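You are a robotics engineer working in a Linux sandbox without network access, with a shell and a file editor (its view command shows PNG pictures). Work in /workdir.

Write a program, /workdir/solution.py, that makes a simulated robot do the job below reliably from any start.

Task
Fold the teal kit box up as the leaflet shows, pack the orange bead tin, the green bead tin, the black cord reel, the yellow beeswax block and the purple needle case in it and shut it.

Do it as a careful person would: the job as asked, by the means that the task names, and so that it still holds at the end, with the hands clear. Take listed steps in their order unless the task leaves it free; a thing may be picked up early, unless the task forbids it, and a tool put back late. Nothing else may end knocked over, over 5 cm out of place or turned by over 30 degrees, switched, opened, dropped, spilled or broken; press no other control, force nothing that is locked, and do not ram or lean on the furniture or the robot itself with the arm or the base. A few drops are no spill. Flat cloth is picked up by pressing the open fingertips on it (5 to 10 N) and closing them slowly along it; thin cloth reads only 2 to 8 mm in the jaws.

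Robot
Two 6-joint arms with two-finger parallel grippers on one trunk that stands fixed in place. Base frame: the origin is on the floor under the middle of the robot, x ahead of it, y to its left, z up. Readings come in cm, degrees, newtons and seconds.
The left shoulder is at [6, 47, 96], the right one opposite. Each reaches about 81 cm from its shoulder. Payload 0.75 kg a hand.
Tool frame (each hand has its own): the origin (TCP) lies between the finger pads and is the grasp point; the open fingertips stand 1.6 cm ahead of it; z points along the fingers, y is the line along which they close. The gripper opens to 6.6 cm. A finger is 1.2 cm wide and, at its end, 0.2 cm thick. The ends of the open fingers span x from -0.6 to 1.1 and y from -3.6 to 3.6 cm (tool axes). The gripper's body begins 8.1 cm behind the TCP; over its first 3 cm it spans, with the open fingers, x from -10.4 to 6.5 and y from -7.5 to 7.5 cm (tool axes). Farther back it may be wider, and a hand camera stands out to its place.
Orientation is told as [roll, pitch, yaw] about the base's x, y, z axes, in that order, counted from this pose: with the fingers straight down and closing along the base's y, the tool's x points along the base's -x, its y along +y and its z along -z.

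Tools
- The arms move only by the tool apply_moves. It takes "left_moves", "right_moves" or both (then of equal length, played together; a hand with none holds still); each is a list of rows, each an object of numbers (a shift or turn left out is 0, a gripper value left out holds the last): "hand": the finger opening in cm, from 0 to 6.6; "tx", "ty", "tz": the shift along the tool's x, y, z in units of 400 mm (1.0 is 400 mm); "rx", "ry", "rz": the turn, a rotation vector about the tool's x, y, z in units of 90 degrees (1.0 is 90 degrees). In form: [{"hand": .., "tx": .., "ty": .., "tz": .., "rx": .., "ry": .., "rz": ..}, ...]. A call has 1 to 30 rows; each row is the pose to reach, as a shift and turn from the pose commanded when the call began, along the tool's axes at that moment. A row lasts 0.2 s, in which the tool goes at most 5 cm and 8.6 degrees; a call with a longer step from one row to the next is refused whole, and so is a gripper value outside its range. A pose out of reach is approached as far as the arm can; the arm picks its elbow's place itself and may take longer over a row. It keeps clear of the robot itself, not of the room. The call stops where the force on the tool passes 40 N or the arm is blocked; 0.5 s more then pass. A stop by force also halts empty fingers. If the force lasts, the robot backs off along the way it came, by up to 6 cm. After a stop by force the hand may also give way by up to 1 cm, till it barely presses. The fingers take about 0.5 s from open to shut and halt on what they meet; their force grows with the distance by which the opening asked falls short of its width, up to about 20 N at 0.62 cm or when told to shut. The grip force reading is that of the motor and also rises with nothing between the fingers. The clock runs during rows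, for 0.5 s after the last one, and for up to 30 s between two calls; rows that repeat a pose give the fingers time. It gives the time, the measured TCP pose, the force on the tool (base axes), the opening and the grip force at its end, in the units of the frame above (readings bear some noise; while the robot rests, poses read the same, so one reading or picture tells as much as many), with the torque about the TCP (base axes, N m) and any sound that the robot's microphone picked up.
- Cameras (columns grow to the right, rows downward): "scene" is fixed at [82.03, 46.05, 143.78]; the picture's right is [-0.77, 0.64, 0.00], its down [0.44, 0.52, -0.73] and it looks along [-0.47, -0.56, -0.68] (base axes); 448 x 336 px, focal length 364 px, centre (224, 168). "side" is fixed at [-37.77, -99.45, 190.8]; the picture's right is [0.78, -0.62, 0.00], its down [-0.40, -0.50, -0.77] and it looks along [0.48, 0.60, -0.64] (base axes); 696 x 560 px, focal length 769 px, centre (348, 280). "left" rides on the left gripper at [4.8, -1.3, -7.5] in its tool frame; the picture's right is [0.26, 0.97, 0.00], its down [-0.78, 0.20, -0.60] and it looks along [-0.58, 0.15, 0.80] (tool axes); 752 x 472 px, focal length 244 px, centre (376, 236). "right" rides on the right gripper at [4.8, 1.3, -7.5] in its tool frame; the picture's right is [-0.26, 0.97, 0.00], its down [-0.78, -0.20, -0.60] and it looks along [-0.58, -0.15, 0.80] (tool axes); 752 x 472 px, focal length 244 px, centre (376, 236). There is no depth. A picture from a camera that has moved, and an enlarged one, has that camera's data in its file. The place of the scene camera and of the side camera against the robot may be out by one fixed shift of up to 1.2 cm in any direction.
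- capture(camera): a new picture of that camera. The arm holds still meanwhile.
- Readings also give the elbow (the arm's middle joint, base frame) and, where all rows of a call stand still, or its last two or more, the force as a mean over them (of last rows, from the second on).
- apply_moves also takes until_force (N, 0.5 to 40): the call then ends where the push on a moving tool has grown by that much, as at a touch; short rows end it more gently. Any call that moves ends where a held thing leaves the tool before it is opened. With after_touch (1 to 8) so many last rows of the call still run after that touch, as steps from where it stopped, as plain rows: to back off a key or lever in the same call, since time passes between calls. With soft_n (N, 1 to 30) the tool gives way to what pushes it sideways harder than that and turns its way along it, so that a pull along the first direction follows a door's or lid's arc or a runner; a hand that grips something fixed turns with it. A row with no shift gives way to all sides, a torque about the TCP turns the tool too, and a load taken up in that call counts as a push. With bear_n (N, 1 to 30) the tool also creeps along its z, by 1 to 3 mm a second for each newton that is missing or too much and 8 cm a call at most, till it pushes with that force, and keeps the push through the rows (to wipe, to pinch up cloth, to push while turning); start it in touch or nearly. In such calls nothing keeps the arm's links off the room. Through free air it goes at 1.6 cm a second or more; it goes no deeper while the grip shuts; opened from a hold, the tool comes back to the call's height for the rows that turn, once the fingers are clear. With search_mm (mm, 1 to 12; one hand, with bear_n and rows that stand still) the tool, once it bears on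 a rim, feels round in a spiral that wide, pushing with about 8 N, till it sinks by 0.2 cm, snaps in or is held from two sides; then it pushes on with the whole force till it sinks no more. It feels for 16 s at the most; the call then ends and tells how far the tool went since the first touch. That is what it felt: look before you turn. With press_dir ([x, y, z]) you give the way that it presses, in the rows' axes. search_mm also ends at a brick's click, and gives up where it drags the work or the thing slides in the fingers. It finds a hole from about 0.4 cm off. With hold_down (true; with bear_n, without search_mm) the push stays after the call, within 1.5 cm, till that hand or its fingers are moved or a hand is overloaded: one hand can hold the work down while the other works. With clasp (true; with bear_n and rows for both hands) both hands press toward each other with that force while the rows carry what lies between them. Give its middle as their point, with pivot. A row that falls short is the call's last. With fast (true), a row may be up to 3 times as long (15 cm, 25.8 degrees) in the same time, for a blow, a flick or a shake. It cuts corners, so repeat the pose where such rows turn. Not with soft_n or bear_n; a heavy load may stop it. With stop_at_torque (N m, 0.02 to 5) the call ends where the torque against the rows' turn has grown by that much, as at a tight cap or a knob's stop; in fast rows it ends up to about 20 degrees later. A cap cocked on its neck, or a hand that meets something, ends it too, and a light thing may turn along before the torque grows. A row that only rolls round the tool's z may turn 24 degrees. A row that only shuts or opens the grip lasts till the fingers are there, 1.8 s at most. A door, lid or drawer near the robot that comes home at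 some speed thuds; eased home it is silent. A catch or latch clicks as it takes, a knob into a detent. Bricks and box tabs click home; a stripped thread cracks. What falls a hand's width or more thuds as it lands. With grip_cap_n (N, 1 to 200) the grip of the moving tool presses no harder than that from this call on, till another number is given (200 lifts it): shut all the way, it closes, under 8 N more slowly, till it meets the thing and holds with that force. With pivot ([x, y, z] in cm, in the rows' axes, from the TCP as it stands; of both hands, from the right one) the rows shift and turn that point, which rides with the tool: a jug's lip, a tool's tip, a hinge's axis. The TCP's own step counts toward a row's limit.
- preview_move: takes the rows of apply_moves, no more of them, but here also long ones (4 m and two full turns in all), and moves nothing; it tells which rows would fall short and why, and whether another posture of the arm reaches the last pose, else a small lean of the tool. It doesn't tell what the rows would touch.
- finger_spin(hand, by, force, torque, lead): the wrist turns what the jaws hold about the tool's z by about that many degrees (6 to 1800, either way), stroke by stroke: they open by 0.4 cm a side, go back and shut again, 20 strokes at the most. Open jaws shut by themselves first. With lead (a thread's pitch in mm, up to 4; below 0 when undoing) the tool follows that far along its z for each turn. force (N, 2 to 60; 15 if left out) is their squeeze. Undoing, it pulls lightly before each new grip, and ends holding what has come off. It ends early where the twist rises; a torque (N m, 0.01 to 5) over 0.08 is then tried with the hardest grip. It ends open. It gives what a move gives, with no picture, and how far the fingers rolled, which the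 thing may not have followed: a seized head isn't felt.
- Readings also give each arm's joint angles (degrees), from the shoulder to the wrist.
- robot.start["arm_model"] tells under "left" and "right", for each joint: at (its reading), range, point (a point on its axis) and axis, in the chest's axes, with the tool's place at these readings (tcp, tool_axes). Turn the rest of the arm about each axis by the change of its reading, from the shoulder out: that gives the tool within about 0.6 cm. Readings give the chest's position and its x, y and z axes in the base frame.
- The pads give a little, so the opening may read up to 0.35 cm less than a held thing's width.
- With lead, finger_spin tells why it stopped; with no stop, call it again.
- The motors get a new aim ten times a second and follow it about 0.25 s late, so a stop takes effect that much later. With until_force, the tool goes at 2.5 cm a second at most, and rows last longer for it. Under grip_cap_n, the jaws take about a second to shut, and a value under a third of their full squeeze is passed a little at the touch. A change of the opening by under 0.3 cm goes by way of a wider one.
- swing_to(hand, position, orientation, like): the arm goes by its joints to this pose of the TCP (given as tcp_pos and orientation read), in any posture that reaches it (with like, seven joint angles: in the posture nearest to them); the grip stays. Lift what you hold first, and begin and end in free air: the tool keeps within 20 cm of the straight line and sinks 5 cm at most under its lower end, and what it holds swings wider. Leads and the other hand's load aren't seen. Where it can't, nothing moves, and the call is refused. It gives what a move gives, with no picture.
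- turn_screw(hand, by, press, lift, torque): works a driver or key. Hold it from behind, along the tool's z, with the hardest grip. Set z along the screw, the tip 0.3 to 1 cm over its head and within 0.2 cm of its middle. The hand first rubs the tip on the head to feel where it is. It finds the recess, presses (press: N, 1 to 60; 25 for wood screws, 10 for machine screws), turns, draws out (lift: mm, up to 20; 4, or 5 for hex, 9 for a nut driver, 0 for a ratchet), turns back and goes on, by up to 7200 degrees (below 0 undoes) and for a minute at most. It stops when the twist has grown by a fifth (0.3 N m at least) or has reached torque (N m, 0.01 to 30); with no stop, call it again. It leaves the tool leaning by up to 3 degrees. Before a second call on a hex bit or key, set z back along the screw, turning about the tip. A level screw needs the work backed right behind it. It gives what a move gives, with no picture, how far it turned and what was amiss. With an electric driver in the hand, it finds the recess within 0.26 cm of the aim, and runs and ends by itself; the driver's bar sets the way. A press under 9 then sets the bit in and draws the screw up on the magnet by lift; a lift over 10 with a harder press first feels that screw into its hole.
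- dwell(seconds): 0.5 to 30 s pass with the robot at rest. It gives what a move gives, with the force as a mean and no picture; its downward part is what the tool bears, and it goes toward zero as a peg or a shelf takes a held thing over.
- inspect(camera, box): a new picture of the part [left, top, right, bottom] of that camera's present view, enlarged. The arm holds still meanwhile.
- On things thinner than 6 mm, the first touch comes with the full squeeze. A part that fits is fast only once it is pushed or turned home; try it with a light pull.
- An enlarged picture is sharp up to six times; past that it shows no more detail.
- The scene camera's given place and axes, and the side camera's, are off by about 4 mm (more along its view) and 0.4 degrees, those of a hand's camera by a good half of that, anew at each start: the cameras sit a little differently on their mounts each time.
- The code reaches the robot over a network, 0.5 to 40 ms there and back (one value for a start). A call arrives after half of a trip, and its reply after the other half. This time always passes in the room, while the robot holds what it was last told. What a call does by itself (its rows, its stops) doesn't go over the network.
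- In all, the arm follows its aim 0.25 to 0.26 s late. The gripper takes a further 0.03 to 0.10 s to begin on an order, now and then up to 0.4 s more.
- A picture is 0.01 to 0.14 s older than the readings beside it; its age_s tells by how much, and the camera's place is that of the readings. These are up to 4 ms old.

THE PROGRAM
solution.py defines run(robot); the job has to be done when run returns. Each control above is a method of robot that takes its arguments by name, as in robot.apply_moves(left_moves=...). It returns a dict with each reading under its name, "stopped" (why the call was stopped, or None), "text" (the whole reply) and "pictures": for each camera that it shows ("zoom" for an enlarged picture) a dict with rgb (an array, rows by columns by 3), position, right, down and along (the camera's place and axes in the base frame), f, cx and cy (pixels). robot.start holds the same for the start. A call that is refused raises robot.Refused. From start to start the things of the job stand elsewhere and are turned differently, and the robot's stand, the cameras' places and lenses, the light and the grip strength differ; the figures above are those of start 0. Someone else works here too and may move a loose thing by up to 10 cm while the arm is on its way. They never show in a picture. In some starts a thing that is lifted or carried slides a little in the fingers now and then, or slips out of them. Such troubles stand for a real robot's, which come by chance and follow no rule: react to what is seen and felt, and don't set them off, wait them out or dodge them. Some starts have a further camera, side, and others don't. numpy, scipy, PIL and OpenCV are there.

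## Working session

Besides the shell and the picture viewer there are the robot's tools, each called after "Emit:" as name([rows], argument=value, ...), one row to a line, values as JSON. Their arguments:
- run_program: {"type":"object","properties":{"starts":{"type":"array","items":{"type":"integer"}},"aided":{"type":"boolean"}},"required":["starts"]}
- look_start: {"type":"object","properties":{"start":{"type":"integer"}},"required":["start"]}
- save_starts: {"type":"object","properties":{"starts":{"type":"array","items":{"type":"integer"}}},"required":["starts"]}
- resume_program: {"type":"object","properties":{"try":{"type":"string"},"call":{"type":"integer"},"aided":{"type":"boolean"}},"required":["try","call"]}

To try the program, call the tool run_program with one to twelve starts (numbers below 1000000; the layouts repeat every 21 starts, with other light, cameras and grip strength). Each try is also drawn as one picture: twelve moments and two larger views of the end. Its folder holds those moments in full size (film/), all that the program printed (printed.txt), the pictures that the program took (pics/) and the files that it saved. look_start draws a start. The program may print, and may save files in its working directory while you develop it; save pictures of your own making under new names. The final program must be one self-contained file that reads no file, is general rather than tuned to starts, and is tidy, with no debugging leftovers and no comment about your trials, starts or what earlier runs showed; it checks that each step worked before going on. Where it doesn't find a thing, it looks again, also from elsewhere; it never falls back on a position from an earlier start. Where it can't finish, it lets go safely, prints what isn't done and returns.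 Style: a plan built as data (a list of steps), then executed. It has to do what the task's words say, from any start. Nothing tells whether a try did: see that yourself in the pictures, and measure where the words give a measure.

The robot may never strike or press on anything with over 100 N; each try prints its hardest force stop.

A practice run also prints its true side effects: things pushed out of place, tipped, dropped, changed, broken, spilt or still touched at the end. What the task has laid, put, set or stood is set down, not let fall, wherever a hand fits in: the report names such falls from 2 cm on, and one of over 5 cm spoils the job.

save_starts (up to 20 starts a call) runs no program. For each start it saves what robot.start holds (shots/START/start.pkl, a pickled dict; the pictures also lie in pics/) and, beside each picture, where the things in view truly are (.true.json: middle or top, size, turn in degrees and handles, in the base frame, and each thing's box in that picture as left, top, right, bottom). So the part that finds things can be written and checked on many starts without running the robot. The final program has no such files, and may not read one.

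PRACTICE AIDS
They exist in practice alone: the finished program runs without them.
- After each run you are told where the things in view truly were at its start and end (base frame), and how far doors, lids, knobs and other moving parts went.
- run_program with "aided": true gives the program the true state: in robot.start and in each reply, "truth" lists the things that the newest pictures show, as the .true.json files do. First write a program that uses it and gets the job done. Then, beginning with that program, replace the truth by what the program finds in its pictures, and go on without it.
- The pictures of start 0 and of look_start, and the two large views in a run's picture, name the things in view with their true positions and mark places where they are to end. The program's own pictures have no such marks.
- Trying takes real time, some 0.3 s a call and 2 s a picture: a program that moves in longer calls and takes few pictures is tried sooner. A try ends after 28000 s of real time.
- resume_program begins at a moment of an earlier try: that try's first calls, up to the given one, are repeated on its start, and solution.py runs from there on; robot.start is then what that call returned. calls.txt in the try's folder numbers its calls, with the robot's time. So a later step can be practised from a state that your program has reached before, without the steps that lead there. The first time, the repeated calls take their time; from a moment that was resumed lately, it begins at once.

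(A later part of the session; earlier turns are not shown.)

```bash
cd /workdir && sed -n 298,320p src/d_tasks.py && cat src/e_job.py
```

```text
        for _ in range(3):
            arm.settle(hold.shifted(UP * 0.8), within=0.08, tries=4)
            arm.move(hold.pushing(-UP * self.PRESS), hold=2)
            job.note('hold', arm.where(hold.tip).point - hold.point, arm.load)
            if arm.where(hold.tip).point[2] > hold.point[2] - 0.8:
                break
            arm.move(hold.shifted(UP * 0.8))
            hold = hold.shifted(job.box.axes @ Y * 0.45)
        else:
            raise Trouble('the right hand finds no hold on the box')
        expected = self.work(job, self.section(job.box, flip))
        self.leave(job)
        return expected or self.outcome

    @staticmethod
    def leave(job, aside=0):
        """Takes the right hand off the box, if it is still there."""
        hold = job.right.way.pushing(ZERO)
        if job.right.way.force.any():
            clear = hold.shifted(UP * 1.2 - 5 * hold.rot[:, 2])
            job.right.move(hold.shifted(UP * 0.8), clear, clear.shifted(np.array([0.3, -1, 0.2]) * aside), step=4)




# ---------------------------------------------------------------- where the box can stand

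GRID = np.mgrid[28:59:2, -2:47:2, -180:180:10]
PLACES = GRID.reshape(3, -1).T.astype(float)
PARKS = {'left': Way(np.array([28.0, 48, 108]), FINGERS_DOWN, ZERO),
         'right': Way(np.array([30.0, -46, 108]), FINGERS_DOWN, ZERO)}


def grid_links():
    """Pairs of neighbouring places, and how far the card shifts and turns between them."""
    cells, links = np.indices(GRID.shape[1:]).reshape(3, -1).T, []
    for step in np.mgrid[-1:2, -1:2, -1:2].reshape(3, -1).T[14:]:
        ends = cells + step
        ends[:, 2] %= GRID.shape[3]
        keep = np.flatnonzero(np.all((ends >= 0) & (ends < GRID.shape[1:]), 1))
        links.append((keep, np.ravel_multi_index(ends[keep].T, GRID.shape[1:]), np.tile(step * [2, 2, 2.5], (len(keep), 1))))
    return [np.concatenate(part) for part in zip(*links)]


LINKS = grid_links()


BALANCE, SLUGGISHNESS = np.array([0, 4.5]), 170
WORKPLACE = np.array([38.0, 12.0])


def handles(box):
    """Ways to take hold of the box at the origin: pinching a raised side, or pressing on the flat card."""
    pinches, spots = [], [BALANCE]
    for side, sign in (('left', -1), ('right', 1)):
        if box[side + ' side'] > 45:
            spot = along_card((2.8, box[side + ' side']), face=0)
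            pinches += [Way(on_table(((8.65 + spot[0]) * sign, 1), spot[1]), aim_tool(-UP, X * flip), grip=0) for flip in (1, -1)]
        elif box[side + ' side'] < 8:
            spots += [(10.7 * sign, -8.6), (10.7 * sign, 8.4)]
    return pinches + [Way(on_table(spot, CARD), aim_tool(-UP, Y * flip), grip=0.8)
                      for spot in spots for flip in (1, -1) if len(pinches) < 4]


def trailing(hold):
    """The links that flat card follows when it is dragged by one spot, and so trails behind it."""
    first, _, step = LINKS
    spot, spin = hold.point[:2], np.radians(step[:, 2] * 4)
    lever = spot - BALANCE
    arm = (lever @ [1, 1j]) * np.exp(1j * (np.radians(PLACES[first, 2]) + spin / 2))
    swing = np.imag(np.conj(arm) * (step[:, :2] @ [1, 1j])) + spin * (lever @ spot)
    return abs(swing / (lever @ lever + SLUGGISHNESS) - spin) < 0.035


# ---------------------------------------------------------------- the job

class Job:
    """What is known about the box, the things and the room, and the moves that all tasks share."""

    def __init__(self, robot):
        self.robot, self.room = robot, Room()
        self.left, self.right = self.arms = Arm(robot, 'left'), Arm(robot, 'right')
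        self.left.other, self.right.other = self.right, self.left
        self.box, self.things, self.views, self.maps = None, {}, [], {}
        self.parked, self.stuck = set(), set()
        self.active = self.left

    def note(self, *values):
        pass

    # ------------------------------------------------------------ getting about

    def travel(self, arm, way, alone=True):
        """Goes by the joints to a waypoint in free air, over the lowest arch that clears everything."""
        other = arm.other
        if alone and other.side not in self.parked:
            self.travel(other, PARKS[other.side], alone=False)
            self.parked.add(other.side)
        self.parked.discard(arm.side)
        self.active = arm
        first, last, routes = arm.joints, inverse(arm.side, way.tcp, way.rot)[0], []
        for before, after in ((0, 0), (0, 7), (7, 0), (7, 7), (0, 16), (16, 0), (16, 16), (28, 28)):
            corners = [first, first - np.radians(before) * np.eye(6)[1], last - np.radians(after) * np.eye(6)[1], last]
            poses = [forward(arm.side, q)[:2] for q in densify(corners, 0.16)]
            room = self.room.clearance(arm.side, *map(np.array, zip(*poses)), self.box)
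            spare = min(0, room.min() - min(2, room[0], room[-1]) + 0.3)
            routes.append((spare, [corners[i] for i, lift in ((1, before), (2, after)) if lift]))
            if spare == 0:
                break
        for q in max(routes, key=lambda route: route[0])[1]:
            arm.swing(Way(*forward(arm.side, q)[:2], ZERO))
        arm.swing(way._replace(grip=None, force=ZERO))

    def let_go(self):
        """Opens both hands where they are and draws them back clear of the box."""
        top = self.box.points(EDGES)[:, 2].max() - TABLE if self.box else 0
        for arm in self.arms[::-1]:
            for _ in range(2 * (arm.side not in self.parked)):
                try:
                    arm.rise(arm.way.point[2] - TABLE + 1.2)
                    arm.move(arm.way.shifted(-5 * arm.way.rot[:, 2]))
                    arm.rise(max(12, top + 4))
                    break
                except Trouble:
                    continue

    # ------------------------------------------------------------ looking

    def shoot(self, arm, points=None):
        if arm.width < WIDE - 0.2:
            arm.move(arm.way.opened(WIDE), hold=1)
        if points is None:
            return View(self.robot.capture(camera=arm.side)['pictures'][arm.side], arm)
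        return View(self.robot.inspect(camera=arm.side, box=zoom_box(arm, points))['pictures']['zoom'], arm)

    def visit(self, lookouts, score):
        """Goes to the best lookout that the arm finds a way to."""
        for _ in range(4):
            best = score.argmax()
            try:
                self.travel(lookouts.arm, lookouts.way(best))
                return best
            except Trouble:
                score = score - 9 * (norm(lookouts.joints - lookouts.joints[best], axis=1) < 0.5)
        raise Trouble(f'the {lookouts.arm.side} hand gets to no place to look from')

    def scan(self, arm, area, views, count):
        """Adds pictures until each point of an area has been seen twice from nearby, or for `count` times."""
        spots = area[np.linspace(0, len(area) - 1, 9).astype(int)]
        lookouts = Lookouts(arm, self.room, self.box, spots, (32, 42), (0, 22))
        sees = lookouts.sees(area) & (norm(area - lookouts.eyes[:, None], axis=2) < 48)
        for _ in range(count):
            seen = sum((np.isfinite(view.colours(area[None])[0, :, 0]) & (norm(area - view.eye, axis=1) < 48)
                        for view in views), np.zeros(len(area)))
            gain = sees @ np.clip(2 - seen, 0, 2) ** 2 / len(area)
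            if gain.max() < 0.04:
                break
            self.visit(lookouts, gain - 0.02 * lookouts.effort)
            views.append(self.shoot(arm))

    @staticmethod
    def match_blank(guesses, view):
        """The best fit of the flat blank to one picture whose camera may be well off."""
        fits = []
        for guess in guesses:
            box = refine(guess, [view], guess.state, FLAT_DOUBT, (2.5, 1.6, 0.8, 0.4, 0.2, 0.15), wobble=LOOSE_CAMERA)[0]
            found, due = agreement(box, [view])
            fits.append((found.sum() - 0.4 * due.sum(), found.sum() / max(due.sum(), 60), box, view.match(box, 0.15)))
            view.wobble = np.zeros(6)
            view.pose_camera()
        return max(fits, key=lambda fit: fit[0])[1:]

    def find_blank(self):
        """Finds the flat blank, from high above the table."""
        area = grid_points((22, -10), (11, 15), 4, 0).reshape(-1, 3)
        lookouts = Lookouts(self.left, self.room, None, [on_table((43, y)) for y in (6, 16, 26)], (48,), (0, 15, 25))
        score = lookouts.sees(area).mean(1) - 0.1 * lookouts.effort
        for _ in range(5):
            used = self.visit(lookouts, score)
            view, scene = self.shoot(self.left), View(self.robot.capture(camera='scene')['pictures']['scene'])
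            guesses = search(Box([42, 18] + [0] * (STATE - 2)), [view, scene], 20)
            share, box, match = self.match_blank([fine for guess in guesses for fine in search(guess, [view], 4, 0)], view)
            if share > 0.65:
                return box, match
            score -= 0.5 * (norm(lookouts.joints - lookouts.joints[used], axis=1) < 1)
        raise Trouble("the flat box isn't to be seen")

    def calibrate(self):
        """Learns the arms' zero errors and the cameras' seats from varied pictures of the blank."""
        self.box, first = self.find_blank()
        matches, points = [first], self.box.points(EDGES[::12])
        spots = [self.box.at(x, y) for x, y in ((0, 5), (-9, -6), (9, -6), (-8, 17), (8, 17))]
        for arm, distances, slants in ((self.left, (22, 30), (0, 20, 35)), (self.right, (24, 32, 42), (0, 20, 35, 50))):
            lookouts = Lookouts(arm, self.room, self.box, spots, distances, slants)
            worth = lookouts.sees(points).mean(1) / norm(lookouts.eyes - points.mean(0), axis=1)
            novelty, chosen = np.full(len(worth), 2.0), []
            for _ in range(7):
                chosen.append((worth * novelty).argmax())
                novelty = np.minimum(novelty, norm((lookouts.joints - lookouts.joints[chosen[-1]]) * [2, 2, 2, 1.3, 1.6, 0.6], axis=1))
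            for i in sorted(chosen, key=lambda i: -lookouts.joints[i, 5] * np.sign(arm.joints[5])):
                self.visit(lookouts, -norm(lookouts.joints - lookouts.joints[i], axis=1))
                view = self.shoot(arm)
                share, _, match = self.match_blank(search(self.box, [view], 8, 10), view)
                matches += [match] * int(share > 0.6)
            if sum(match.view.arm is arm for match in matches) < 3:
                raise Trouble(f"the {arm.side} hand's camera doesn't make out the box")
        for scale in (3, 1, 0.3, 0.08):
            self.box = adjust(self.box, matches, self.box.state, FLAT_DOUBT, scale, arms=self.arms)[0]
        for arm in self.arms:
            arm.take_stock()
        self.views = [match.view for match in matches]

    def survey(self):
        """Calibrates, maps the table and finds the five things."""
        self.calibrate()
        self.scan(self.right, grid_points((25, -26), (11, 11), 4, 0).reshape(-1, 3), self.views, 4)
        self.scan(self.left, grid_points((28, 18), (12, 10), 4, 0).reshape(-1, 3), self.views, 2)
        self.room.chart(self.views, self.box)
        self.spot(THINGS, self.views)
        for thing in THINGS:
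            if thing not in self.things:
                self.seek(thing)
        self.room.rightmost = min(place[1] for place in self.things.values())

    def spot(self, things, views, slack=0):
        """Tells which of these things show in the pictures, and notes where if they are more than `slack` off."""
        top = TopView(views, MAP_POINTS + UP * 1.9, self.room.bare(self.box))
        allowed = (self.room.to_clutter > 1.5) & (MAP_POINTS[..., 0] > 20) & (MAP_POINTS[..., 1] > -32)
        spots = {thing: spot for thing in things if (spot := spot_thing(thing, top, allowed)) is not None}
        for thing, spot in spots.items():
            if norm(spot - self.things.get(thing, ZERO)[:2]) > slack:
                like = top.like(thing) * (norm(top.points[..., :2] - spot, axis=2) < thing.radius + 0.3)
                offsets = (top.points[..., :2] - spot) @ [1, 1j]
                self.things[thing] = np.array([*spot, np.degrees(np.angle(np.sum(like * offsets ** 2))) / 2])
        return list(spots)

    def seek(self, thing):
        """Looks for a thing round where it was last seen, then all over the table."""
        middles = [self.things[thing][:2]] * (thing in self.things) + [(42, -10), (42, 12), (42, 32), (38, 52)]
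        for middle in middles:
            views = []
            area = grid_points(np.subtract(middle, 16), (9, 9), 4, 0).reshape(-1, 3)
            self.scan(self.left if middle[1] > 5 else self.right, area[(area[:, 0] > 22) & (area[:, 0] < 66)], views, 3)
            if views and self.spot([thing], views):
                return
        raise Trouble(f"the {thing.name} isn't to be found")

    def look(self, expected=None):
        """Fits the model to new pictures; the creases that were worked on may be far from what is expected."""
        expected = expected or {}
        prior = self.box.folded(expected)
        for _ in range(3):
            if self.look_near(prior, list(expected)):
                return
            views = [self.views[-1], View(self.robot.capture(camera='scene')['pictures']['scene'])]
            guesses = [fine for guess in search(prior, views, 24, count=4) for fine in search(guess, views[:1], 4, 10, 1)]
            fits = [fit_box(guess, views[:1], self.doubt(guess, list(expected)))[0] for guess in guesses]
            prior = prior.moved(max(fits, key=lambda fit: merit(fit, views[:1])).place)
        raise Trouble("the box can't be made out")

    @staticmethod
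    def doubt(box, worked, bent=3):
        """How far each part of the state may be off."""
        doubt = {name: bent if box[name] > 20 else 3 if abs(box[name]) > 0.5 or bent > 3 else 0.05 for name in NAMES[1:]}
        doubt.update({name: (40, 9)[name == 'inner wall'] for name in worked})
        if box['front wall'] > UPRIGHT:
            doubt.update({name: 1 for name in LOCKED if name != 'front wall' or name not in worked})
        return np.array([3, 3, 10, *doubt.values()], float)

    def look_near(self, prior, worked):
        """Takes pictures of where the box should be until the model fits them; False if it never does."""
        moved = CARRIED[EDGE_PANEL][:, [NAMES.index(name) for name in worked]].any(1)
        outline, focus = prior.points(EDGES[::10]), prior.points(EDGES[moved | ~moved.any()][::4])
        lookouts = Lookouts(self.left, self.room, prior, [outline.mean(0), (outline.mean(0) + focus.mean(0)) / 2], (30, 37), (0, 17, 32))
        score = (lookouts.sees(outline).mean(1) + lookouts.sees(focus).mean(1) - 0.07 * lookouts.effort
                 - 0.006 * norm(lookouts.eyes - focus.mean(0), axis=1) - 0.5 * lookouts.sights[:, 2])
        self.views = []
        for count in range(4):
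            used = self.visit(lookouts, score)
            score -= 0.6 * (lookouts.sights @ lookouts.sights[used] > cos(26))
            self.views = self.views[-2:] + [self.shoot(self.left, outline if count < 2 else None)]
< truncated lines 282-316 >
...urn sum((np.clip(4 - gap, 0, 3) / 3 + (gap < 1.5) * (1 + 40 * (thing in self.stuck))
                    for thing, gap in self.gaps(points, places).items()), np.zeros(len(places)))

    def fitness(self, task, box, places):
        """The leeway that a task has at each place of the box, for each of its choices."""
        box = box.moved(ZERO)
        return np.array([np.min([self.room.leeway_at(side, ways, places) for side, ways in task.course(box, choice).items()]
                                + [np.full(len(places), 9.0)], 0) for choice in task.choices])

    def workspace(self, task):
        """The card, the hands' low parts in a task and what else it needs free, for the box at the origin."""
        box = self.box.moved(ZERO)
        hands = [way.tcp + WHOLE_HAND @ way.rot.T for ways in task.course(box, task.choices[0]).values() for way in ways]
        return np.concatenate([box.points(FACES), task.KEEP_FREE, *[hand[hand[:, 2] < TABLE + 3] for hand in hands]])

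    def ready(self, task):
        here = self.box.place[None]
        return (self.fitness(task, self.box, here).max() > 0.3 and self.room.gap_at(self.box, here)[0] > -1.5
                and self.crowding(self.workspace(task), here)[0] < 40)

    def choose_route(self, tasks):
        """The cheapest way to a place that suits the next tasks: its first hold and stretch, and all its places."""
        box, count = self.box, len(PLACES)
        gap = self.room.gap_at(box, PLACES)
        toll = 1 + 25 * np.clip(1.5 - gap, 0, 9) + 1.5 * self.crowding(box.moved(ZERO).points(FACES), PLACES)
        holds, links, starts = [(arm, hold) for arm in self.arms for hold in handles(box)], [], []
        here = norm(wrap(PLACES - box.place) * [1, 1, 0.25], axis=1)
        for k, (arm, hold) in enumerate(holds):
            held = self.room.leeway_at(arm.side, [hold, hold.shifted(UP * 6)], np.vstack([PLACES, box.place])) > 0.6
            usable = held[LINKS[0]] & held[LINKS[1]] & (trailing(hold) if hold.grip else True)
            first, last, step = (part[usable] for part in LINKS)
            length = norm(step * [1, 1, 2 if hold.grip else 1], axis=1) * (1 + (arm is self.right))
            links.append((first + k * count, last + k * count, length * (toll[first] + toll[last]) / 4))
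            cells = np.flatnonzero(held[:-1])
            links.append((cells + k * count, cells + len(holds) * count, np.full(len(cells), 22.0)))
            if held[-1] and here[cells].min() < 4:
                starts.append(k * count + cells[here[cells].argmin()])
        if not starts:
            raise Trouble('the box is out of reach')
        first, last, cost = (np.concatenate(part) for part in zip(*links))
        graph = sparse.csr_matrix((cost, (first, last)), shape=(count * (len(holds) + 1),) * 2)
        costs, sources, _ = csgraph.dijkstra(graph, False, starts, return_predecessors=True, min_only=True)
        worth, still = np.zeros(count), np.ones(count, bool)
        for i, task in enumerate(tasks[:7]):
            if task not in self.maps:
                self.maps[task] = np.minimum(self.fitness(task, box, PLACES).max(0), self.room.gap_at(box, PLACES) + 0.5)
            still &= self.maps[task] > (1.2 if i else 0.8)
            worth += still * (22 + 3 * np.minimum(self.maps[task], 3)) * bool(task.course(box, 1))
            box = box.folded(task.outcome)
        worth += (14 * np.minimum(self.maps[tasks[0]], 3) - 1e4 * (self.maps[tasks[0]] <= 0.8) - 3 * toll
                  - 18 * self.crowding(self.workspace(tasks[0]), PLACES))
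        totals = costs - np.tile(worth, len(holds) + 1)
        nodes = [totals.argmin()]
        if totals[nodes[0]] > 5e3:
            raise Trouble(f'there is no room to work on the {tasks[0].name}')
        while sources[nodes[0]] >= 0:
            nodes.insert(0, sources[nodes[0]])
        self.note('route', PLACES[nodes[-1] % count], self.maps[tasks[0]][nodes[-1] % count], costs[nodes[-1]], len({node // count for node in nodes}))
        holds_used, cells = np.divmod(nodes, count)
        return *holds[holds_used[0]], PLACES[cells[np.cumprod(holds_used == holds_used[0]) > 0]], PLACES[cells]

    def slide(self, arm, hold, places):
        """Slides the box through places."""
        first = hold.placed(self.box.place)
        path = [hold.placed(place) for place in places[min(1, len(places) - 1):]]
        self.travel(arm, first.shifted(UP * 7))
        if hold.grip:
            arm.settle(first.shifted(UP * 1.2), within=0.3, tries=1)
            arm.move(first, step=0.5)
            arm.bear(first, press=7, hold=3)
            arm.bear(*path, press=7, hold=3)
            self.note('dragged', hold.point[:2], places[-1], path[-1].point - arm.where().point)
            arm.bear(path[-1].shifted((path[-1].point - arm.where().point) * [1, 1, 0]), press=7, hold=3)
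            arm.way = arm.where()
        else:
            arm.move(first.shifted(UP * 4).opened(4.5), first.opened(4.5), hold=1)
            arm.move(first, hold=2)
            if arm.width < 0.08:
                return arm.rise(9)
            arm.move(*[way.shifted(UP * 0.15) for way in [first] + path], angle=7)
            arm.move(path[-1], hold=1)
            arm.move(path[-1].opened(4.5), hold=1)
        arm.rise(9)
        self.update(self.box.moved(places[-1]))

    def clear_away(self, task, places):
        """Puts aside what is in the way of the box at these places and of the task at the last; tells if anything was."""
        card, workspace = self.box.moved(ZERO).points(FACES), self.workspace(task)
        uses = [(card, place) for place in places[2:]] + [(workspace, places[-1])]
        blocking = {thing: None for points, place in uses for thing, gap in self.gaps(points, place[None]).items() if gap < 0.9}
        taken = np.concatenate([points @ turn(UP * place[2]).T + place * [1, 1, 0] for points, place in [(card, self.box.place)] + uses])
        for thing in blocking:
            if thing in self.stuck:
                raise Trouble(f"the {thing.name} is in the box's way")
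            spots = self.free_spots(thing, taken)
            spots[:, 3] += 0.5 * abs(norm(spots[:, :2] - WORKPLACE, axis=1) - task.ASIDE)
            self.note('aside', thing.name, len(spots))
            if not self.transfer(thing, spots, 0):
                self.stuck.add(thing)
        return bool(blocking)

    def make_ready(self, tasks):
        """Brings the box to a place where the first task can be done, and tells how to do it there."""
        task, self.stuck = tasks[0], set()
        for _ in range(14):
            if not self.ready(task):
                arm, hold, stretch, route = self.choose_route(tasks)
                if not self.clear_away(task, route):
                    self.slide(arm, hold, stretch)
                    self.stuck = set()
            elif not self.clear_away(task, self.box.place[None]):
                return task.choices[self.fitness(task, self.box, self.box.place[None]).argmax()]
            self.look()
        raise Trouble(f"the box doesn't get to a place for the {task.name}")

    # ------------------------------------------------------------ moving the things

    def free_spots(self, thing, taken):
        """Places on the table for a thing, as rows of x, y, direction and cost."""
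        spots = grid_points((29, self.room.rightmost), (13, int((66 - self.room.rightmost) / 2.5)), 2.5, 0).reshape(-1, 3)
        others = np.array([on_table(place) for other, place in self.things.items() if other is not thing])
        room = np.minimum.reduce([distance_to(spots, taken) - 1, distance_to(spots, others) - 1.5,
                                  lookup(self.room.to_clutter, spots) - 1]) - thing.radius
        return np.array([(x, y, angle, -min(spare, 4)) for (x, y, _), spare in zip(spots, room) if spare > 1.5
                         for angle in range(0, 360, 45)]).reshape(-1, 4)

    def grasps(self, thing, arm):
        """Ways to grasp the thing where it lies, for the thing at the origin, each with its cost."""
        place = self.things[thing]
        others = [(on_table(spot), other.radius * 0.9) for other, spot in self.things.items() if other is not thing]
        card, options = self.box.points(FACES), []
        low_card = card[card[:, 2] < TABLE + 6]
        for closing in range(0, 360, 15 if thing.length == thing.width else 90):
            across = thing.width if closing % 180 else thing.length
            opening = min(WIDE, across + 2)
            tips = on_table(place) + np.outer([1, -1], level(place[2] + closing)) * (opening / 2 + 0.4)
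            room = min(distance_to(tips, low_card).min() - 0.5, *[norm(tips - at, axis=1).min() - radius for at, radius in others])
            for lean in (0, -12, 12, -24, 24, -35, 35):
                way = Way(on_table(ZERO, 0.55 + 0.6 * abs(sin(lean))), turn(level(closing) * lean) @ aim_tool(-UP, level(closing)), grip=opening)
                spare = self.room.leeway_at(arm.side, [way, way.shifted(UP * 7)], place[None])[0]
                if spare > 0.4:
                    options.append((abs(lean) / 8 + 4 * (across > thing.width) - min(spare, 2.5) - 3 * min(room, 1.5), closing, way))
        return options

    def choose_transfer(self, thing, targets, floor):
        """The arm, the grasp and the target for the cheapest way of moving a thing to one of the targets."""
        options, place, card = [], self.things[thing], self.box.points(EDGES)
        for arm in self.arms:
            grasps = sorted(self.grasps(thing, arm), key=lambda option: option[0])
            for cost, closing, way in grasps[:None if floor else 12]:
                places = targets[:, :3] - UP * (closing + 90 if thing.length == thing.width else 0)
                spare = self.room.leeway_at(arm.side, [way, way.shifted(UP * 6)], places)
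                costs = cost + targets[:, 3] - np.minimum(spare, 2.5) + abs(wrap(places[:, 2] - place[2])) / 120
                if not (floor and closing % 180 == 0 and thing.length != thing.width):
                    options += [(costs[i] + (arm is self.right), arm, way, places[i]) for i in np.argsort(costs) if spare[i] > 0.4][:6]
        for _, arm, way, target in sorted(options, key=lambda option: option[0])[:150]:
            for height, above, beside in [(5.4, 0.45, 0.3)] if floor else [(3.0, 1.2, 1.5), (6.2, 1.2, 1.5)]:
                ends = [way.shifted(UP * height).placed(spot) for spot in (place, target)]
                path = between(*ends, 1.5, 20)
                room = self.room.clearance(arm.side, np.array([w.tcp for w in path]), np.array([w.rot for w in path]), self.box, 0)
                high = np.vstack([card[card[:, 2] > TABLE + height - above], ZERO])
                if room.min() > -0.1 and distance_to(np.array([w.point for w in path]), high).min() > thing.radius + beside:
                    return arm, way, target, height
        return None

    def transfer(self, thing, targets, floor):
        """Moves a thing to the best of some targets; False if no hand can get it to any of them."""
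        for count in range(5):
            choice = self.choose_transfer(thing, targets, floor) if len(targets) else None
            if not choice:
                return False
            arm, way, target, height = choice
            before = self.things[thing]
            self.travel(arm, way.placed(before).shifted(UP * 7))
            view = self.shoot(arm)
            seen = measure_thing(thing, view, before[:2], self.room.bare(self.box))
            self.note('measured', arm.side, before, seen, target)
            if seen is None:
                in_view = self.spot([thing], [view])
                if not in_view:
                    self.seek(thing)
                if not (in_view and count):
                    continue
                seen = self.things[thing]
            seen[2] = before[2] + wrap(seen[2] - before[2], 90) * (thing.length != thing.width)
            self.things[thing] = seen
            if norm(seen[:2] - before[:2]) < 1.5 and abs(seen[2] - before[2]) < 20:
                break
        else:
            raise Trouble(f"the {thing.name} can't be made out")
        self.carry(arm, thing, way.placed(self.things[thing]), way.placed(target).shifted(UP * floor), height - floor)
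        self.things[thing] = target.copy()
        return True

    def carry(self, arm, thing, pick, put, height):
        """Picks a thing up, carries it low and sets it down."""
        arm.settle(pick.shifted(UP * 2.6), within=0.15)
        arm.move(pick, step=1, hold=1)
        arm.move(pick.opened(0), hold=3, grip_cap_n=12)
        width, above = arm.width, put.shifted(UP * height).opened(0)
        for way in (None, pick._replace(point=np.append(pick.point[:2], above.point[2]), grip=0), above):
            if way:
                arm.move(way, step=2.2)
            self.note('carry', arm.width)
            if not thing.width - 0.5 < arm.width < thing.length + 0.3:
                raise Trouble(f"the {thing.name} isn't in the hand")
        arm.settle(above, within=0.15)
        arm.move(put.opened(0), step=1, hold=2)
        arm.move(put.opened(width + 0.9), hold=2, grip_cap_n=200)
        arm.move(put.shifted(UP * 6).opened(None))
        arm.rise(10)

    # ------------------------------------------------------------ carrying out the plan

    def attempt(self, tasks):
        """One go at the first of the tasks, and a look at what came of it."""
        task = tasks[0]
        try:
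            choice = self.make_ready(tasks)
            expected = task.attempt(self, choice) or {}
        except Trouble as trouble:
            print(f'{task.name}: {trouble}')
            self.let_go()
            expected = {}
        self.look({name: expected.get(name, self.box[name]) for name in task.outcome})
        task.review(self)

    def carry_out(self, tasks, later):
        """Works on a step's tasks, the handiest first, until all are done."""
        tries = {task: task.tries for task in tasks}
        while pending := [task for task in tasks if not task.done(self)]:
            pending.sort(key=lambda task: (tries[task] == task.tries, not self.ready(task)))
            if not tries[pending[0]]:
                raise Trouble(f"the {pending[0].name} doesn't stay as it should")
            tries[pending[0]] -= 1
            self.attempt(pending + later)


FLAT_DOUBT = np.array([20, 20, 30] + [0.01] * (STATE - 3))
LOOSE_CAMERA = np.array([2, 2, 2, 0.06, 0.06, 0.06])
SEEN_WELL = [name for name in NAMES if name not in ('wall top', 'inner wall', 'flap')]


def run(robot):
    job, plan = Job(robot), make_plan()
    try:
        job.survey()
        while plan:
            job.carry_out(plan[0][1], [task for _, tasks in plan[1:] for task in tasks])
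            plan.pop(0)
    except Trouble as trouble:
        print(f'Stopped, because {trouble}. Not done: ' + '; '.join(text for text, _ in plan) + '.')
        job.let_go()
```

```bash
cd /workdir && cat src/a_core.py
```

```text
"""Folds a flat mailer box, packs five things in it and shuts it.

The left hand folds; the right hand steadies the box and fetches far things. A model of the
box (its place and the angle of every crease) is fitted to the hand cameras' pictures after
each step, and a step is repeated until the model shows that it is done.
Lengths are in cm, angles in degrees (joint angles in radians), forces in newtons.
"""
import re
from typing import NamedTuple

import cv2
import numpy as np
from scipy import ndimage, sparse
from scipy.sparse import csgraph
from scipy.spatial import KDTree
from scipy.spatial.transform import Rotation

# ---------------------------------------------------------------- geometry

TABLE = 74.0
CARD = 0.28
X, Y, UP = np.eye(3)
ZERO = np.zeros(3)
norm = np.linalg.norm


class Trouble(Exception):
    """A step can't be carried out as things stand."""


def sin(angle):
    return np.sin(np.radians(angle))


def cos(angle):
    return np.cos(np.radians(angle))


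def heading(angle):
    return np.array([cos(angle), sin(angle)])


def bearing(vector):
    return np.degrees(np.arctan2(vector[1], vector[0]))


def wrap(angle, half=180.0):
    return (angle + half) % (2 * half) - half


def turn(vector):
    """Rotation matrices of rotation vectors in degrees."""
    return Rotation.from_rotvec(np.radians(vector)).as_matrix()


def turn_between(first, second):
    """The rotation vector, in the first frame's axes, that leads to the second."""
    return np.degrees(Rotation.from_matrix(first.T @ second).as_rotvec())


def aim_tool(along, closing):
    """Tool axes with the fingers along one direction, closing along another."""
    z = along / norm(along)
    y = closing - z * (closing @ z)
    y = y / norm(y)
    return np.column_stack([np.cross(y, z), y, z])


def level(angle):
    return np.array([cos(angle), sin(angle), 0])


def on_table(place, height=0.0):
    return np.array([place[0], place[1], TABLE + height])


def densify(table, steps):
    """Rows between those of a table, so that no column changes by more than its step."""
    table, rows = np.array(table, float), []
    for first, last in zip(table, table[1:]):
        count = int(np.ceil(max(abs(last - first) / steps)))
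        rows += list(np.linspace(first, last, count + 1)[:-1])
    return rows + [table[-1]]


# ---------------------------------------------------------------- the arms

SHOULDER = {'left': np.array([6.0, 47, 96]), 'right': np.array([6.0, -47, 96])}
UPPER_ARM = np.array([5.955, 0, 30])
FOREARM = 30.0
HAND = 19.97
FLANGE = np.array([[0, 0, 1.0], [0, 1, 0], [-1, 0, 0]])
FINGERS_DOWN = np.diag([-1.0, 1, -1])
JOINT_LOW = np.radians([-172, -101, 5, -172, 12, -172])
JOINT_HIGH = np.radians([172, 68, 175, 172, 124, 172])
JOINT_STIFFNESS = np.array([80, 160, 240, 60, 200, 10.0])
JOINT_FRICTION = np.radians([0.27, 0.79, 0.44, 0.13, 0.1, 0.32])
JOINT_SAG = np.radians([0, 0.17, 0.18, 1.1, 0.3, 0])
TIP = 1.69
TIPS = UP * TIP
WIDE = 6.6


def forward(side, q):
    """TCP, tool axes, and a point and the direction of each joint's axis."""
    frames = [np.eye(3)]
    for axis, angle in zip((UP, Y, Y, X, Y, X), np.degrees(q) - [0, 0, 90, 0, 0, 0]):
        frames.append(frames[-1] @ turn(axis * angle))
    shoulder = SHOULDER[side]
    elbow = shoulder + frames[2] @ UPPER_ARM
    wrist = elbow + frames[3][:, 0] * FOREARM
    axes = np.array([frame[:, i] for frame, i in zip(frames, (2, 1, 1, 0, 1, 0))])
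    points = np.array([shoulder, shoulder, elbow, wrist, wrist, wrist])
    return wrist + frames[6][:, 0] * HAND, frames[6] @ FLANGE, points, axes


def inverse(side, tcp, rot):
    """Joint angles and the wrist's distance from the shoulder, for one pose or many."""
    w = tcp - rot[..., 2] * HAND - SHOULDER[side]
    upper, slant = norm(UPPER_ARM), np.arctan2(UPPER_ARM[0], UPPER_ARM[2])
    stretch = norm(w, axis=-1)
    d = np.clip(stretch, 5, upper + FOREARM - 0.01)
    waist = np.arctan2(w[..., 1], w[..., 0])
    lift = (np.arctan2(norm(w[..., :2], axis=-1), w[..., 2]) - slant
            - np.arccos((upper ** 2 + d ** 2 - FOREARM ** 2) / (2 * upper * d)))
    elbow = np.pi + slant - np.arccos((upper ** 2 + FOREARM ** 2 - d ** 2) / (2 * upper * FOREARM))
    forearm = Rotation.from_euler('ZY', np.stack([waist, lift + elbow - np.pi / 2], -1)).as_matrix()
    m = np.swapaxes(forearm, -1, -2) @ rot @ FLANGE.T
    return np.stack([waist, lift, elbow, np.arctan2(m[..., 1, 0], -m[..., 2, 0]),
                     np.arccos(np.clip(m[..., 0, 0], -1, 1)),
                     np.arctan2(m[..., 0, 1], m[..., 0, 2])], -1), stretch


class Way(NamedTuple):
    """A waypoint: the point `tip` of the tool is at `point` and pushes with `force`."""
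    point: np.ndarray
    rot: np.ndarray
    tip: np.ndarray = TIPS
    grip: float = None
    force: np.ndarray = ZERO

    @property
    def tcp(self):
        return self.point - self.rot @ self.tip

    def shifted(self, by):
        return self._replace(point=self.point + by)

    def pushing(self, force):
        return self._replace(force=force)

    def opened(self, grip):
        return self._replace(grip=grip)

    def placed(self, place):
        """This waypoint when what it belongs to is moved from the origin to (x, y, yaw)."""
        axes = turn(UP * place[2])
        return self._replace(point=axes @ self.point + [place[0], place[1], 0], rot=axes @ self.rot)


def between(first, last, step, angle):
    """Evenly spaced waypoints that lead from one to another."""
    start = first.tcp + first.rot @ last.tip
    spin = turn_between(first.rot, last.rot)
    count = int(np.ceil(max(norm(last.point - start) / step, norm(spin) / angle,
                            norm(last.force - first.force) / 6, 0.5)))
    return [Way(start + (last.point - start) * t, first.rot @ turn(spin * t), last.tip, last.grip,
                first.force + (last.force - first.force) * t)
            for t in np.arange(1, count + 1) / count]


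class Arm:
    """One arm, driven in true coordinates: zero errors, sag, friction and give are allowed for."""

    def __init__(self, robot, side):
        self.robot, self.side, self.reply = robot, side, robot.start
        self.signs = np.array([-1, 1, 1, -1, 1, -1]) if side == 'left' else np.ones(6)
        self.errors = np.zeros(12)  # six joint zeros, then the camera's shift and turn
        self.heard, self.grip, self.other = [], WIDE, None
        tcp, rot = self.read_pose()
        picture = robot.start['pictures'][side]
        self.mount = rot.T @ (picture['position'] - tcp), rot.T @ camera_axes(picture)
        self.take_stock()

    def read_pose(self):
        angles = self.reply[self.side + '_orientation']
        rot = Rotation.from_euler('xyz', angles, degrees=True).as_matrix() @ FINGERS_DOWN
        return np.array(self.reply[self.side + '_tcp_pos']), rot

    @property
    def joints(self):
        return inverse(self.side, *self.read_pose())[0] + self.errors[:6]

    @property
    def width(self):
        return self.reply[self.side + '_gripper_width']

    @property
    def squeeze(self):
        return self.reply[self.side + '_gripper_force']

    @property
    def load(self):
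        return self.reply[self.side + '_contact_force'][2]

    def where(self, tip=TIPS):
        """The waypoint at which the tool really is."""
        tcp, rot = forward(self.side, self.joints)[:2]
        return Way(tcp + rot @ tip, rot, tip)

    def take_stock(self):
        """Starts anew from the measured pose, as the robot does after a stop."""
        self.way, self.goal, self.sent = self.where(), self.joints, Way(*self.read_pose(), ZERO)
        self.sliding, self.trim = np.zeros(6), np.zeros(6)

    def command(self, way, follow=True):
        """The pose to order so that the tool comes to rest at this waypoint."""
        q = inverse(self.side, way.tcp, way.rot)[0] + self.trim
        _, rot, points, axes = forward(self.side, q)
        torque = np.sum(axes * np.cross(way.point - points, way.force), 1) / 100
        if follow:
            self.sliding = np.clip(self.sliding + wrap(np.degrees(q - self.goal)) / 0.15, -1, 1)
            if norm(way.force) > 1:
                self.sliding[1:3] = np.clip(torque[1:3] / 0.6, -1, 1)
        self.goal = q
        masses = ((0.8, (points[1] + points[2]) / 2, 2), (0.7, 0.45 * points[2] + 0.55 * points[3], 3),
                  (0.75, points[3] + rot @ [-1, 0, 7], 6))
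        weight = sum(mass * np.sum(axes * np.cross(centre - points, -UP), 1) * (np.arange(6) < carriers)
                     for mass, centre, carriers in masses) * 0.0981
        order = (q - self.errors[:6] + JOINT_FRICTION * self.sliding - JOINT_SAG * weight
                 + torque / JOINT_STIFFNESS)
        return Way(*forward(self.side, order)[:2], ZERO, way.grip)

    def call(self, name, **arguments):
        self.reply = getattr(self.robot, name)(**arguments)
        self.heard.append(str(self.reply.get('heard')))
        return self.reply['stopped']

    def swing(self, way):
        """Goes by the joints to a waypoint in free air."""
        self.goal, self.trim = self.joints, np.zeros(6)
        order = self.command(way)
        angles = Rotation.from_matrix(order.rot @ FINGERS_DOWN).as_euler('xyz', degrees=True)
        like = np.degrees(np.insert(self.goal * self.signs, 2, 0))
        try:
            stopped = self.call('swing_to', hand=self.side, position=order.point.tolist(),
                                orientation=angles.tolist(), like=like.tolist())
        except self.robot.Refused as refusal:
            self.take_stock()
            raise Trouble(f'the {self.side} arm finds no way: {refusal}')
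        self.way, self.sent = way, order
        if stopped:
            self.take_stock()
            raise Trouble(stopped)

    def send(self, orders, **options):
        """Plays ordered poses as rows; a stop because the jaws lost touch is no mishap."""
        steps, last = [], self.sent
        for order in orders:
            steps += between(last, order, 4.7, 8.2)
            last = order
        while steps:
            rows, batch, steps = [], steps[:30], steps[30:]
            for order in batch:
                shift = self.sent.rot.T @ (order.point - self.sent.point) / 40
                spin = turn_between(self.sent.rot, order.rot) / 90
                rows.append(dict(zip(('tx', 'ty', 'tz', 'rx', 'ry', 'rz'), map(float, (*shift, *spin)))))
                if order.grip is not None and abs(order.grip - self.grip) > 0.3 * (0 < order.grip < WIDE):
                    self.grip = rows[-1]['hand'] = float(np.clip(order.grip, 0, WIDE))
            if 'bear_n' in options:
                options.update(press_dir=(self.sent.rot.T @ -UP).tolist(), hold_down=True)
            stopped = self.call('apply_moves', **{self.side + '_moves': rows}, **options)
            self.sent = batch[-1]
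            if stopped:
                row, load = re.search(r'row (\d+)', stopped), self.other.load
                self.grip, self.other.reply = np.inf, self.reply
                if not (row and 'held thing' in stopped):
                    self.take_stock()
                    self.other.take_stock()
                    raise Trouble(stopped)
                self.other.press_again(load)
                self.sent, rest = Way(*self.read_pose(), ZERO), batch[int(row[1]) - 1:] + steps
                if 'bear_n' in options:
                    rest = [order.shifted(UP * (self.sent.point - rest[0].point)[2]) for order in rest + rest[-1:] * 3]
                steps = between(self.sent, rest[0], 4.7, 8.2) + rest[1:]

    def press_again(self, load):
        """Takes up its push again after a stop of the other arm has ended it."""
        self.sent = Way(*self.read_pose(), ZERO)
        for count in range(2 * (norm(self.way.force) > 1)):
            if count and self.load > load - 3:
                break
            self.sent = self.sent.shifted(UP * count * min(1.5, (load - self.load) / 7))
            self.send([self.command(self.way, False)] * 2)

    def spread(self, ways, step, angle):
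        path = []
        for way in ways:
            path += between(path[-1] if path else self.way, way, step, angle)
        return path

    def move(self, *ways, hold=0, step=2.5, angle=6, **options):
        """Follows waypoints in straight lines and stays for `hold` more rows."""
        path = self.spread(ways, step, angle)
        orders = [self.command(way) for way in path]
        self.way = path[-1]
        self.send(orders + orders[-1:] * hold, **options)

    def bear(self, *ways, press, pull=ZERO, hold=0, **options):
        """Follows waypoints while the robot keeps the tool pressed down with a set force."""
        before, force = self.way.force, pull - UP * press
        path = self.spread([way.pushing(before) for way in ways], 3, 6)
        path += path[-1:] * hold
        orders = []
        for i, way in enumerate(path):
            plain = self.command(way, False)
            order = self.command(way.pushing(before + (force - before) * min(1, (i + 1) / min(3, len(path)))), False)
            orders.append(order.shifted(UP * (plain.point - order.point + (plain.rot - order.rot) @ way.tip)[2]))
        self.send(orders, bear_n=press, **options)
        last = path[-1]
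        self.way = last.shifted(UP * (self.where(last.tip).point - last.point)[2]).pushing(force)
        self.sent = self.command(self.way)

    def settle(self, *ways, within=0.1, tries=3, **options):
        """Moves to a waypoint, then corrects what the readings show to be left over."""
        self.move(*ways, hold=1, **options)
        way = self.way
        for _ in range(tries):
            if norm(way.point - self.where(way.tip).point) < within:
                break
            left_over = inverse(self.side, way.tcp, way.rot)[0] - self.joints
            self.trim = np.clip(self.trim + 0.8 * left_over, -0.05, 0.05)
            self.move(way, hold=1)

    def rise(self, height):
        """Lets go, lifts the fingertips to this height over the table and opens the hand."""
        way = self.way.pushing(ZERO).opened(min(WIDE, self.width + 0.9))
        lift = max(0, TABLE + height - way.point[2])
        self.move(way, way.shifted(UP * lift * 0.7), way.shifted(UP * lift).opened(WIDE),
                  step=3, hold=1, grip_cap_n=200)

    def wait(self, seconds):
        self.call('dwell', seconds=seconds)


def camera_axes(picture):
    axes = np.column_stack([picture['right'], picture['down'], picture['along']])
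    return Rotation.from_matrix(axes).as_matrix()
```

```bash
cd /workdir && sed -n 238,282p src/e_job.py; for s in 0 1 2 3 4 5 6 8 10 12 13 14; do echo "== $s: $(tail -1 runs/091_start$s/printed.txt | cut -c1-900)"; done
```

```text
    @staticmethod
    def doubt(box, worked, bent=3):
        """How far each part of the state may be off."""
        doubt = {name: bent if box[name] > 20 else 3 if abs(box[name]) > 0.5 or bent > 3 else 0.05 for name in NAMES[1:]}
        doubt.update({name: (40, 9)[name == 'inner wall'] for name in worked})
        if box['front wall'] > UPRIGHT:
            doubt.update({name: 1 for name in LOCKED if name != 'front wall' or name not in worked})
        return np.array([3, 3, 10, *doubt.values()], float)

    def look_near(self, prior, worked):
        """Takes pictures of where the box should be until the model fits them; False if it never does."""
        moved = CARRIED[EDGE_PANEL][:, [NAMES.index(name) for name in worked]].any(1)
        outline, focus = prior.points(EDGES[::10]), prior.points(EDGES[moved | ~moved.any()][::4])
        lookouts = Lookouts(self.left, self.room, prior, [outline.mean(0), (outline.mean(0) + focus.mean(0)) / 2], (30, 37), (0, 17, 32))
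        score = (lookouts.sees(outline).mean(1) + lookouts.sees(focus).mean(1) - 0.07 * lookouts.effort
                 - 0.006 * norm(lookouts.eyes - focus.mean(0), axis=1) - 0.5 * lookouts.sights[:, 2])
        self.views = []
        for count in range(4):
            used = self.visit(lookouts, score)
            score -= 0.6 * (lookouts.sights @ lookouts.sights[used] > cos(26))
            self.views = self.views[-2:] + [self.shoot(self.left, outline if count < 2 else None)]
            fits = [fit_box(prior, self.views, self.doubt(prior, worked))]
            if fits[0][2] < 0.8:
                fits += [fit_box(guess, self.views, self.doubt(prior, worked, (3, 9)[count > 1]))
                         for start in [prior] + [self.box] * (count > 0) for guess in search(start, self.views, 12, 30, 1)]
            box, spread, share = max(fits, key=lambda fit: merit(fit[0], self.views))
            self.note('look', count, share, spread[[SLOT[name] for name in worked]])
            if share > 0.8 - 0.07 * count and all(spread[SLOT[name]] < 1.2 + 2 * count for name in worked if name in SEEN_WELL):
                self.update(box.folded(LOCKED) if box['front wall'] > UPRIGHT else box)
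                return True
        return False

    def update(self, box):
        """Takes a new state of the box; what is packed goes along with it."""
        for thing in filter(self.inside, self.things):
            self.things[thing][:2] = box.at(*(on_table(self.things[thing]) - self.box.origin) @ self.box.axes)[:2]
        self.box = box

    # ------------------------------------------------------------ moving the box

    def loose_things(self):
        return [thing for thing in self.things if not self.inside(thing)]

    def inside(self, thing):
        x, y, _ = (on_table(self.things[thing]) - self.box.origin) @ self.box.axes
== 0: LS22 LS23 LS68 LS83 RS20 RS64 RS84 LF80 RF79 LB85 RB87 WT7 WT19 WT30 WT43 WT60 FW29 IW96 LW36 LW68 LW100 RW39 RW67 RW97 FL34 FL53 BW24 BW32 yellow- yellow+ purple- purple+ orange- orange+ ! green- green- green+ black- black+ LID80 | calls 790 t 1317 real 1532 cpu 29
== 1: LS29 LS68 LS84 RS19 RS69 RS79 RS83 LF79 RF77 LB87 RB87 WT9 WT21 WT18 WT31 WT50 FW29 IW96 LW36 LW67 LW99 RW36 RW68 RW98 FL37 FL56 BW38 yellow+ purple+ orange+ green+ black- black+ ! LID34 ! LID35 ! LID39 ! LID39 ! LID40 TROUBLE the lid doesn't stay as it should | calls 951 t 1510 real 1762 cpu 32
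== 2: ! LS-1 ! LS-0 LS29 LS67 LS81 LS85 RS6 RS24 RS27 RS68 RS76 RS83 ! LF77 RF75 LB80 LB80 LB80 LB80 RB88 WT10 WT27 ! WT30 WT44 WT62 FW31 IW96 LB79 LB80 LW37 LW68 LW99 RW56 RW81 RW103 ! FL2 ! FL8 FL58 BW30 yellow+ purple- purple- purple- purple- purple- purple- purple- TROUBLE the purple needle case doesn't stay as it should | calls 903 t 1628 real 1751 cpu 32
== 3: LS23 LS67 LS82 RS20 RS33 RS68 RS81 RS85 RF89 LB85 RB83 RB88 LF75 WT3 WT23 WT23 WT36 WT59 FW31 IW96 LW7 ! LW59 LW100 RW34 RW68 RW85 FL30 FL54 BW37 yellow- yellow+ ! purple- purple- purple+ orange+ green+ black- black+ LID74 | calls 810 t 1378 real 1606 cpu 29
== 4: RS31 RS68 RS80 RS88 LS33 LS68 LS82 LF78 RF78 LB85 RB86 WT6 ! WT-1 WT24 WT52 ! FW-1 ! FW-1 ! FW-1 ! FW-1 ! FW-1 TROUBLE the front wall doesn't stay as it should | calls 454 t 693 real 862 cpu 23
== 5: LS23 LS68 LS83 RS20 RS68 RS81 RS79 LF79 ! RF47 RF79 LB85 RB86 ! WT2 ! WT11 WT51 FW25 IW96 LW6 LW66 LW101 RW41 RW68 RW98 FL35 FL55 BW35 yellow- yellow- yellow- yellow- yellow- yellow- yellow- TROUBLE the yellow beeswax block doesn't stay as it should | calls 700 t 1142 real 1312 cpu 28
== 6: RS31 RS69 RS83 LS32 LS67 LS78 LS84 LF77 RF74 LB89 RB83 RB85 WT6 WT28 WT60 ! FW0 FW31 IW96 LW7 LW65 LW99 RW57 RW78 RW103 FL40 FL55 BW38 yellow+ purple- purple+ orange+ green- green+ black+ ! LID18 ! LID33 ! LID48 ! LID47 ! LID47 TROUBLE the lid doesn't stay as it should | calls 1044 t 1626 real 1904 cpu 40
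== 8: RS20 RS22 RS67 RS76 RS79 RS80 LS22 LS22 LS24 LS27 LS67 LS74 LS80 LF76 RF80 LB83 LB86 RB85 WT2 WT20 WT32 WT61 FW28 IW96 LW9 LW37 LW68 LW99 RW32 RW68 RW99 FL30 FL53 BW38 yellow+ purple+ ! orange- orange+ green+ black- black+ LID58 ! LID58 ! LID58 ! LID59 ! LID58 TROUBLE the lid doesn't stay as it should | calls 1038 t 1682 real 1904 cpu 33
== 10: LS21 LS68 LS80 LS87 RS19 RS37 RS68 RS76 RS82 LF79 RF75 LB84 RB84 WT12 WT25 WT53 FW30 IW96 LW6 LW65 LW100 RW35 RW68 RW99 FL30 FL54 ! BW-0 BW38 yellow+ purple- purple+ orange+ green+ black+ LID29 ! LID58 ! LID58 ! LID58 ! LID58 TROUBLE the lid doesn't stay as it should | calls 944 t 1505 real 1757 cpu 39
== 12: LS20 LS23 LS68 LS77 LS80 RS18 RS68 RS78 RS85 LF74 ! RF80 LB81 LB83 RB86 WT-1 WT9 WT20 WT57 ! FW0 FW32 IW96 LW18 LW68 LW98 RW34 RW68 RW100 FL34 FL54 ! BW-3 BW39 yellow+ purple+ orange+ green+ black+ LID92 | calls 857 t 1491 real 1706 cpu 34
== 13: LS30 LS67 LS79 LS63 LS85 RS32 RS68 RS76 RS85 LF79 RF78 LB84 RB83 ! RB82 RB85 WT8 WT27 WT60 FW34 IW96 ! LW3 LW58 LW93 RW8 RW66 RW100 FL54 BW19 BW29 yellow+ purple+ orange+ green+ black+ LID57 ! LID57 ! LID58 ! LID58 ! LID57 TROUBLE the lid doesn't stay as it should | calls 981 t 1595 real 1812 cpu 35
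== 14: LS35 LS68 LS85 RS32 RS68 RS80 RS87 LF81 RF76 LB86 RB85 WT10 WT19 WT33 WT57 FW31 IW96 LW64 LW100 RW64 RW96 FL36 FL55 BW38 yellow+ purple+ orange+ green+ black+ ! LID81 ! LID90 | calls 698 t 1167 real 1381 cpu 25
```

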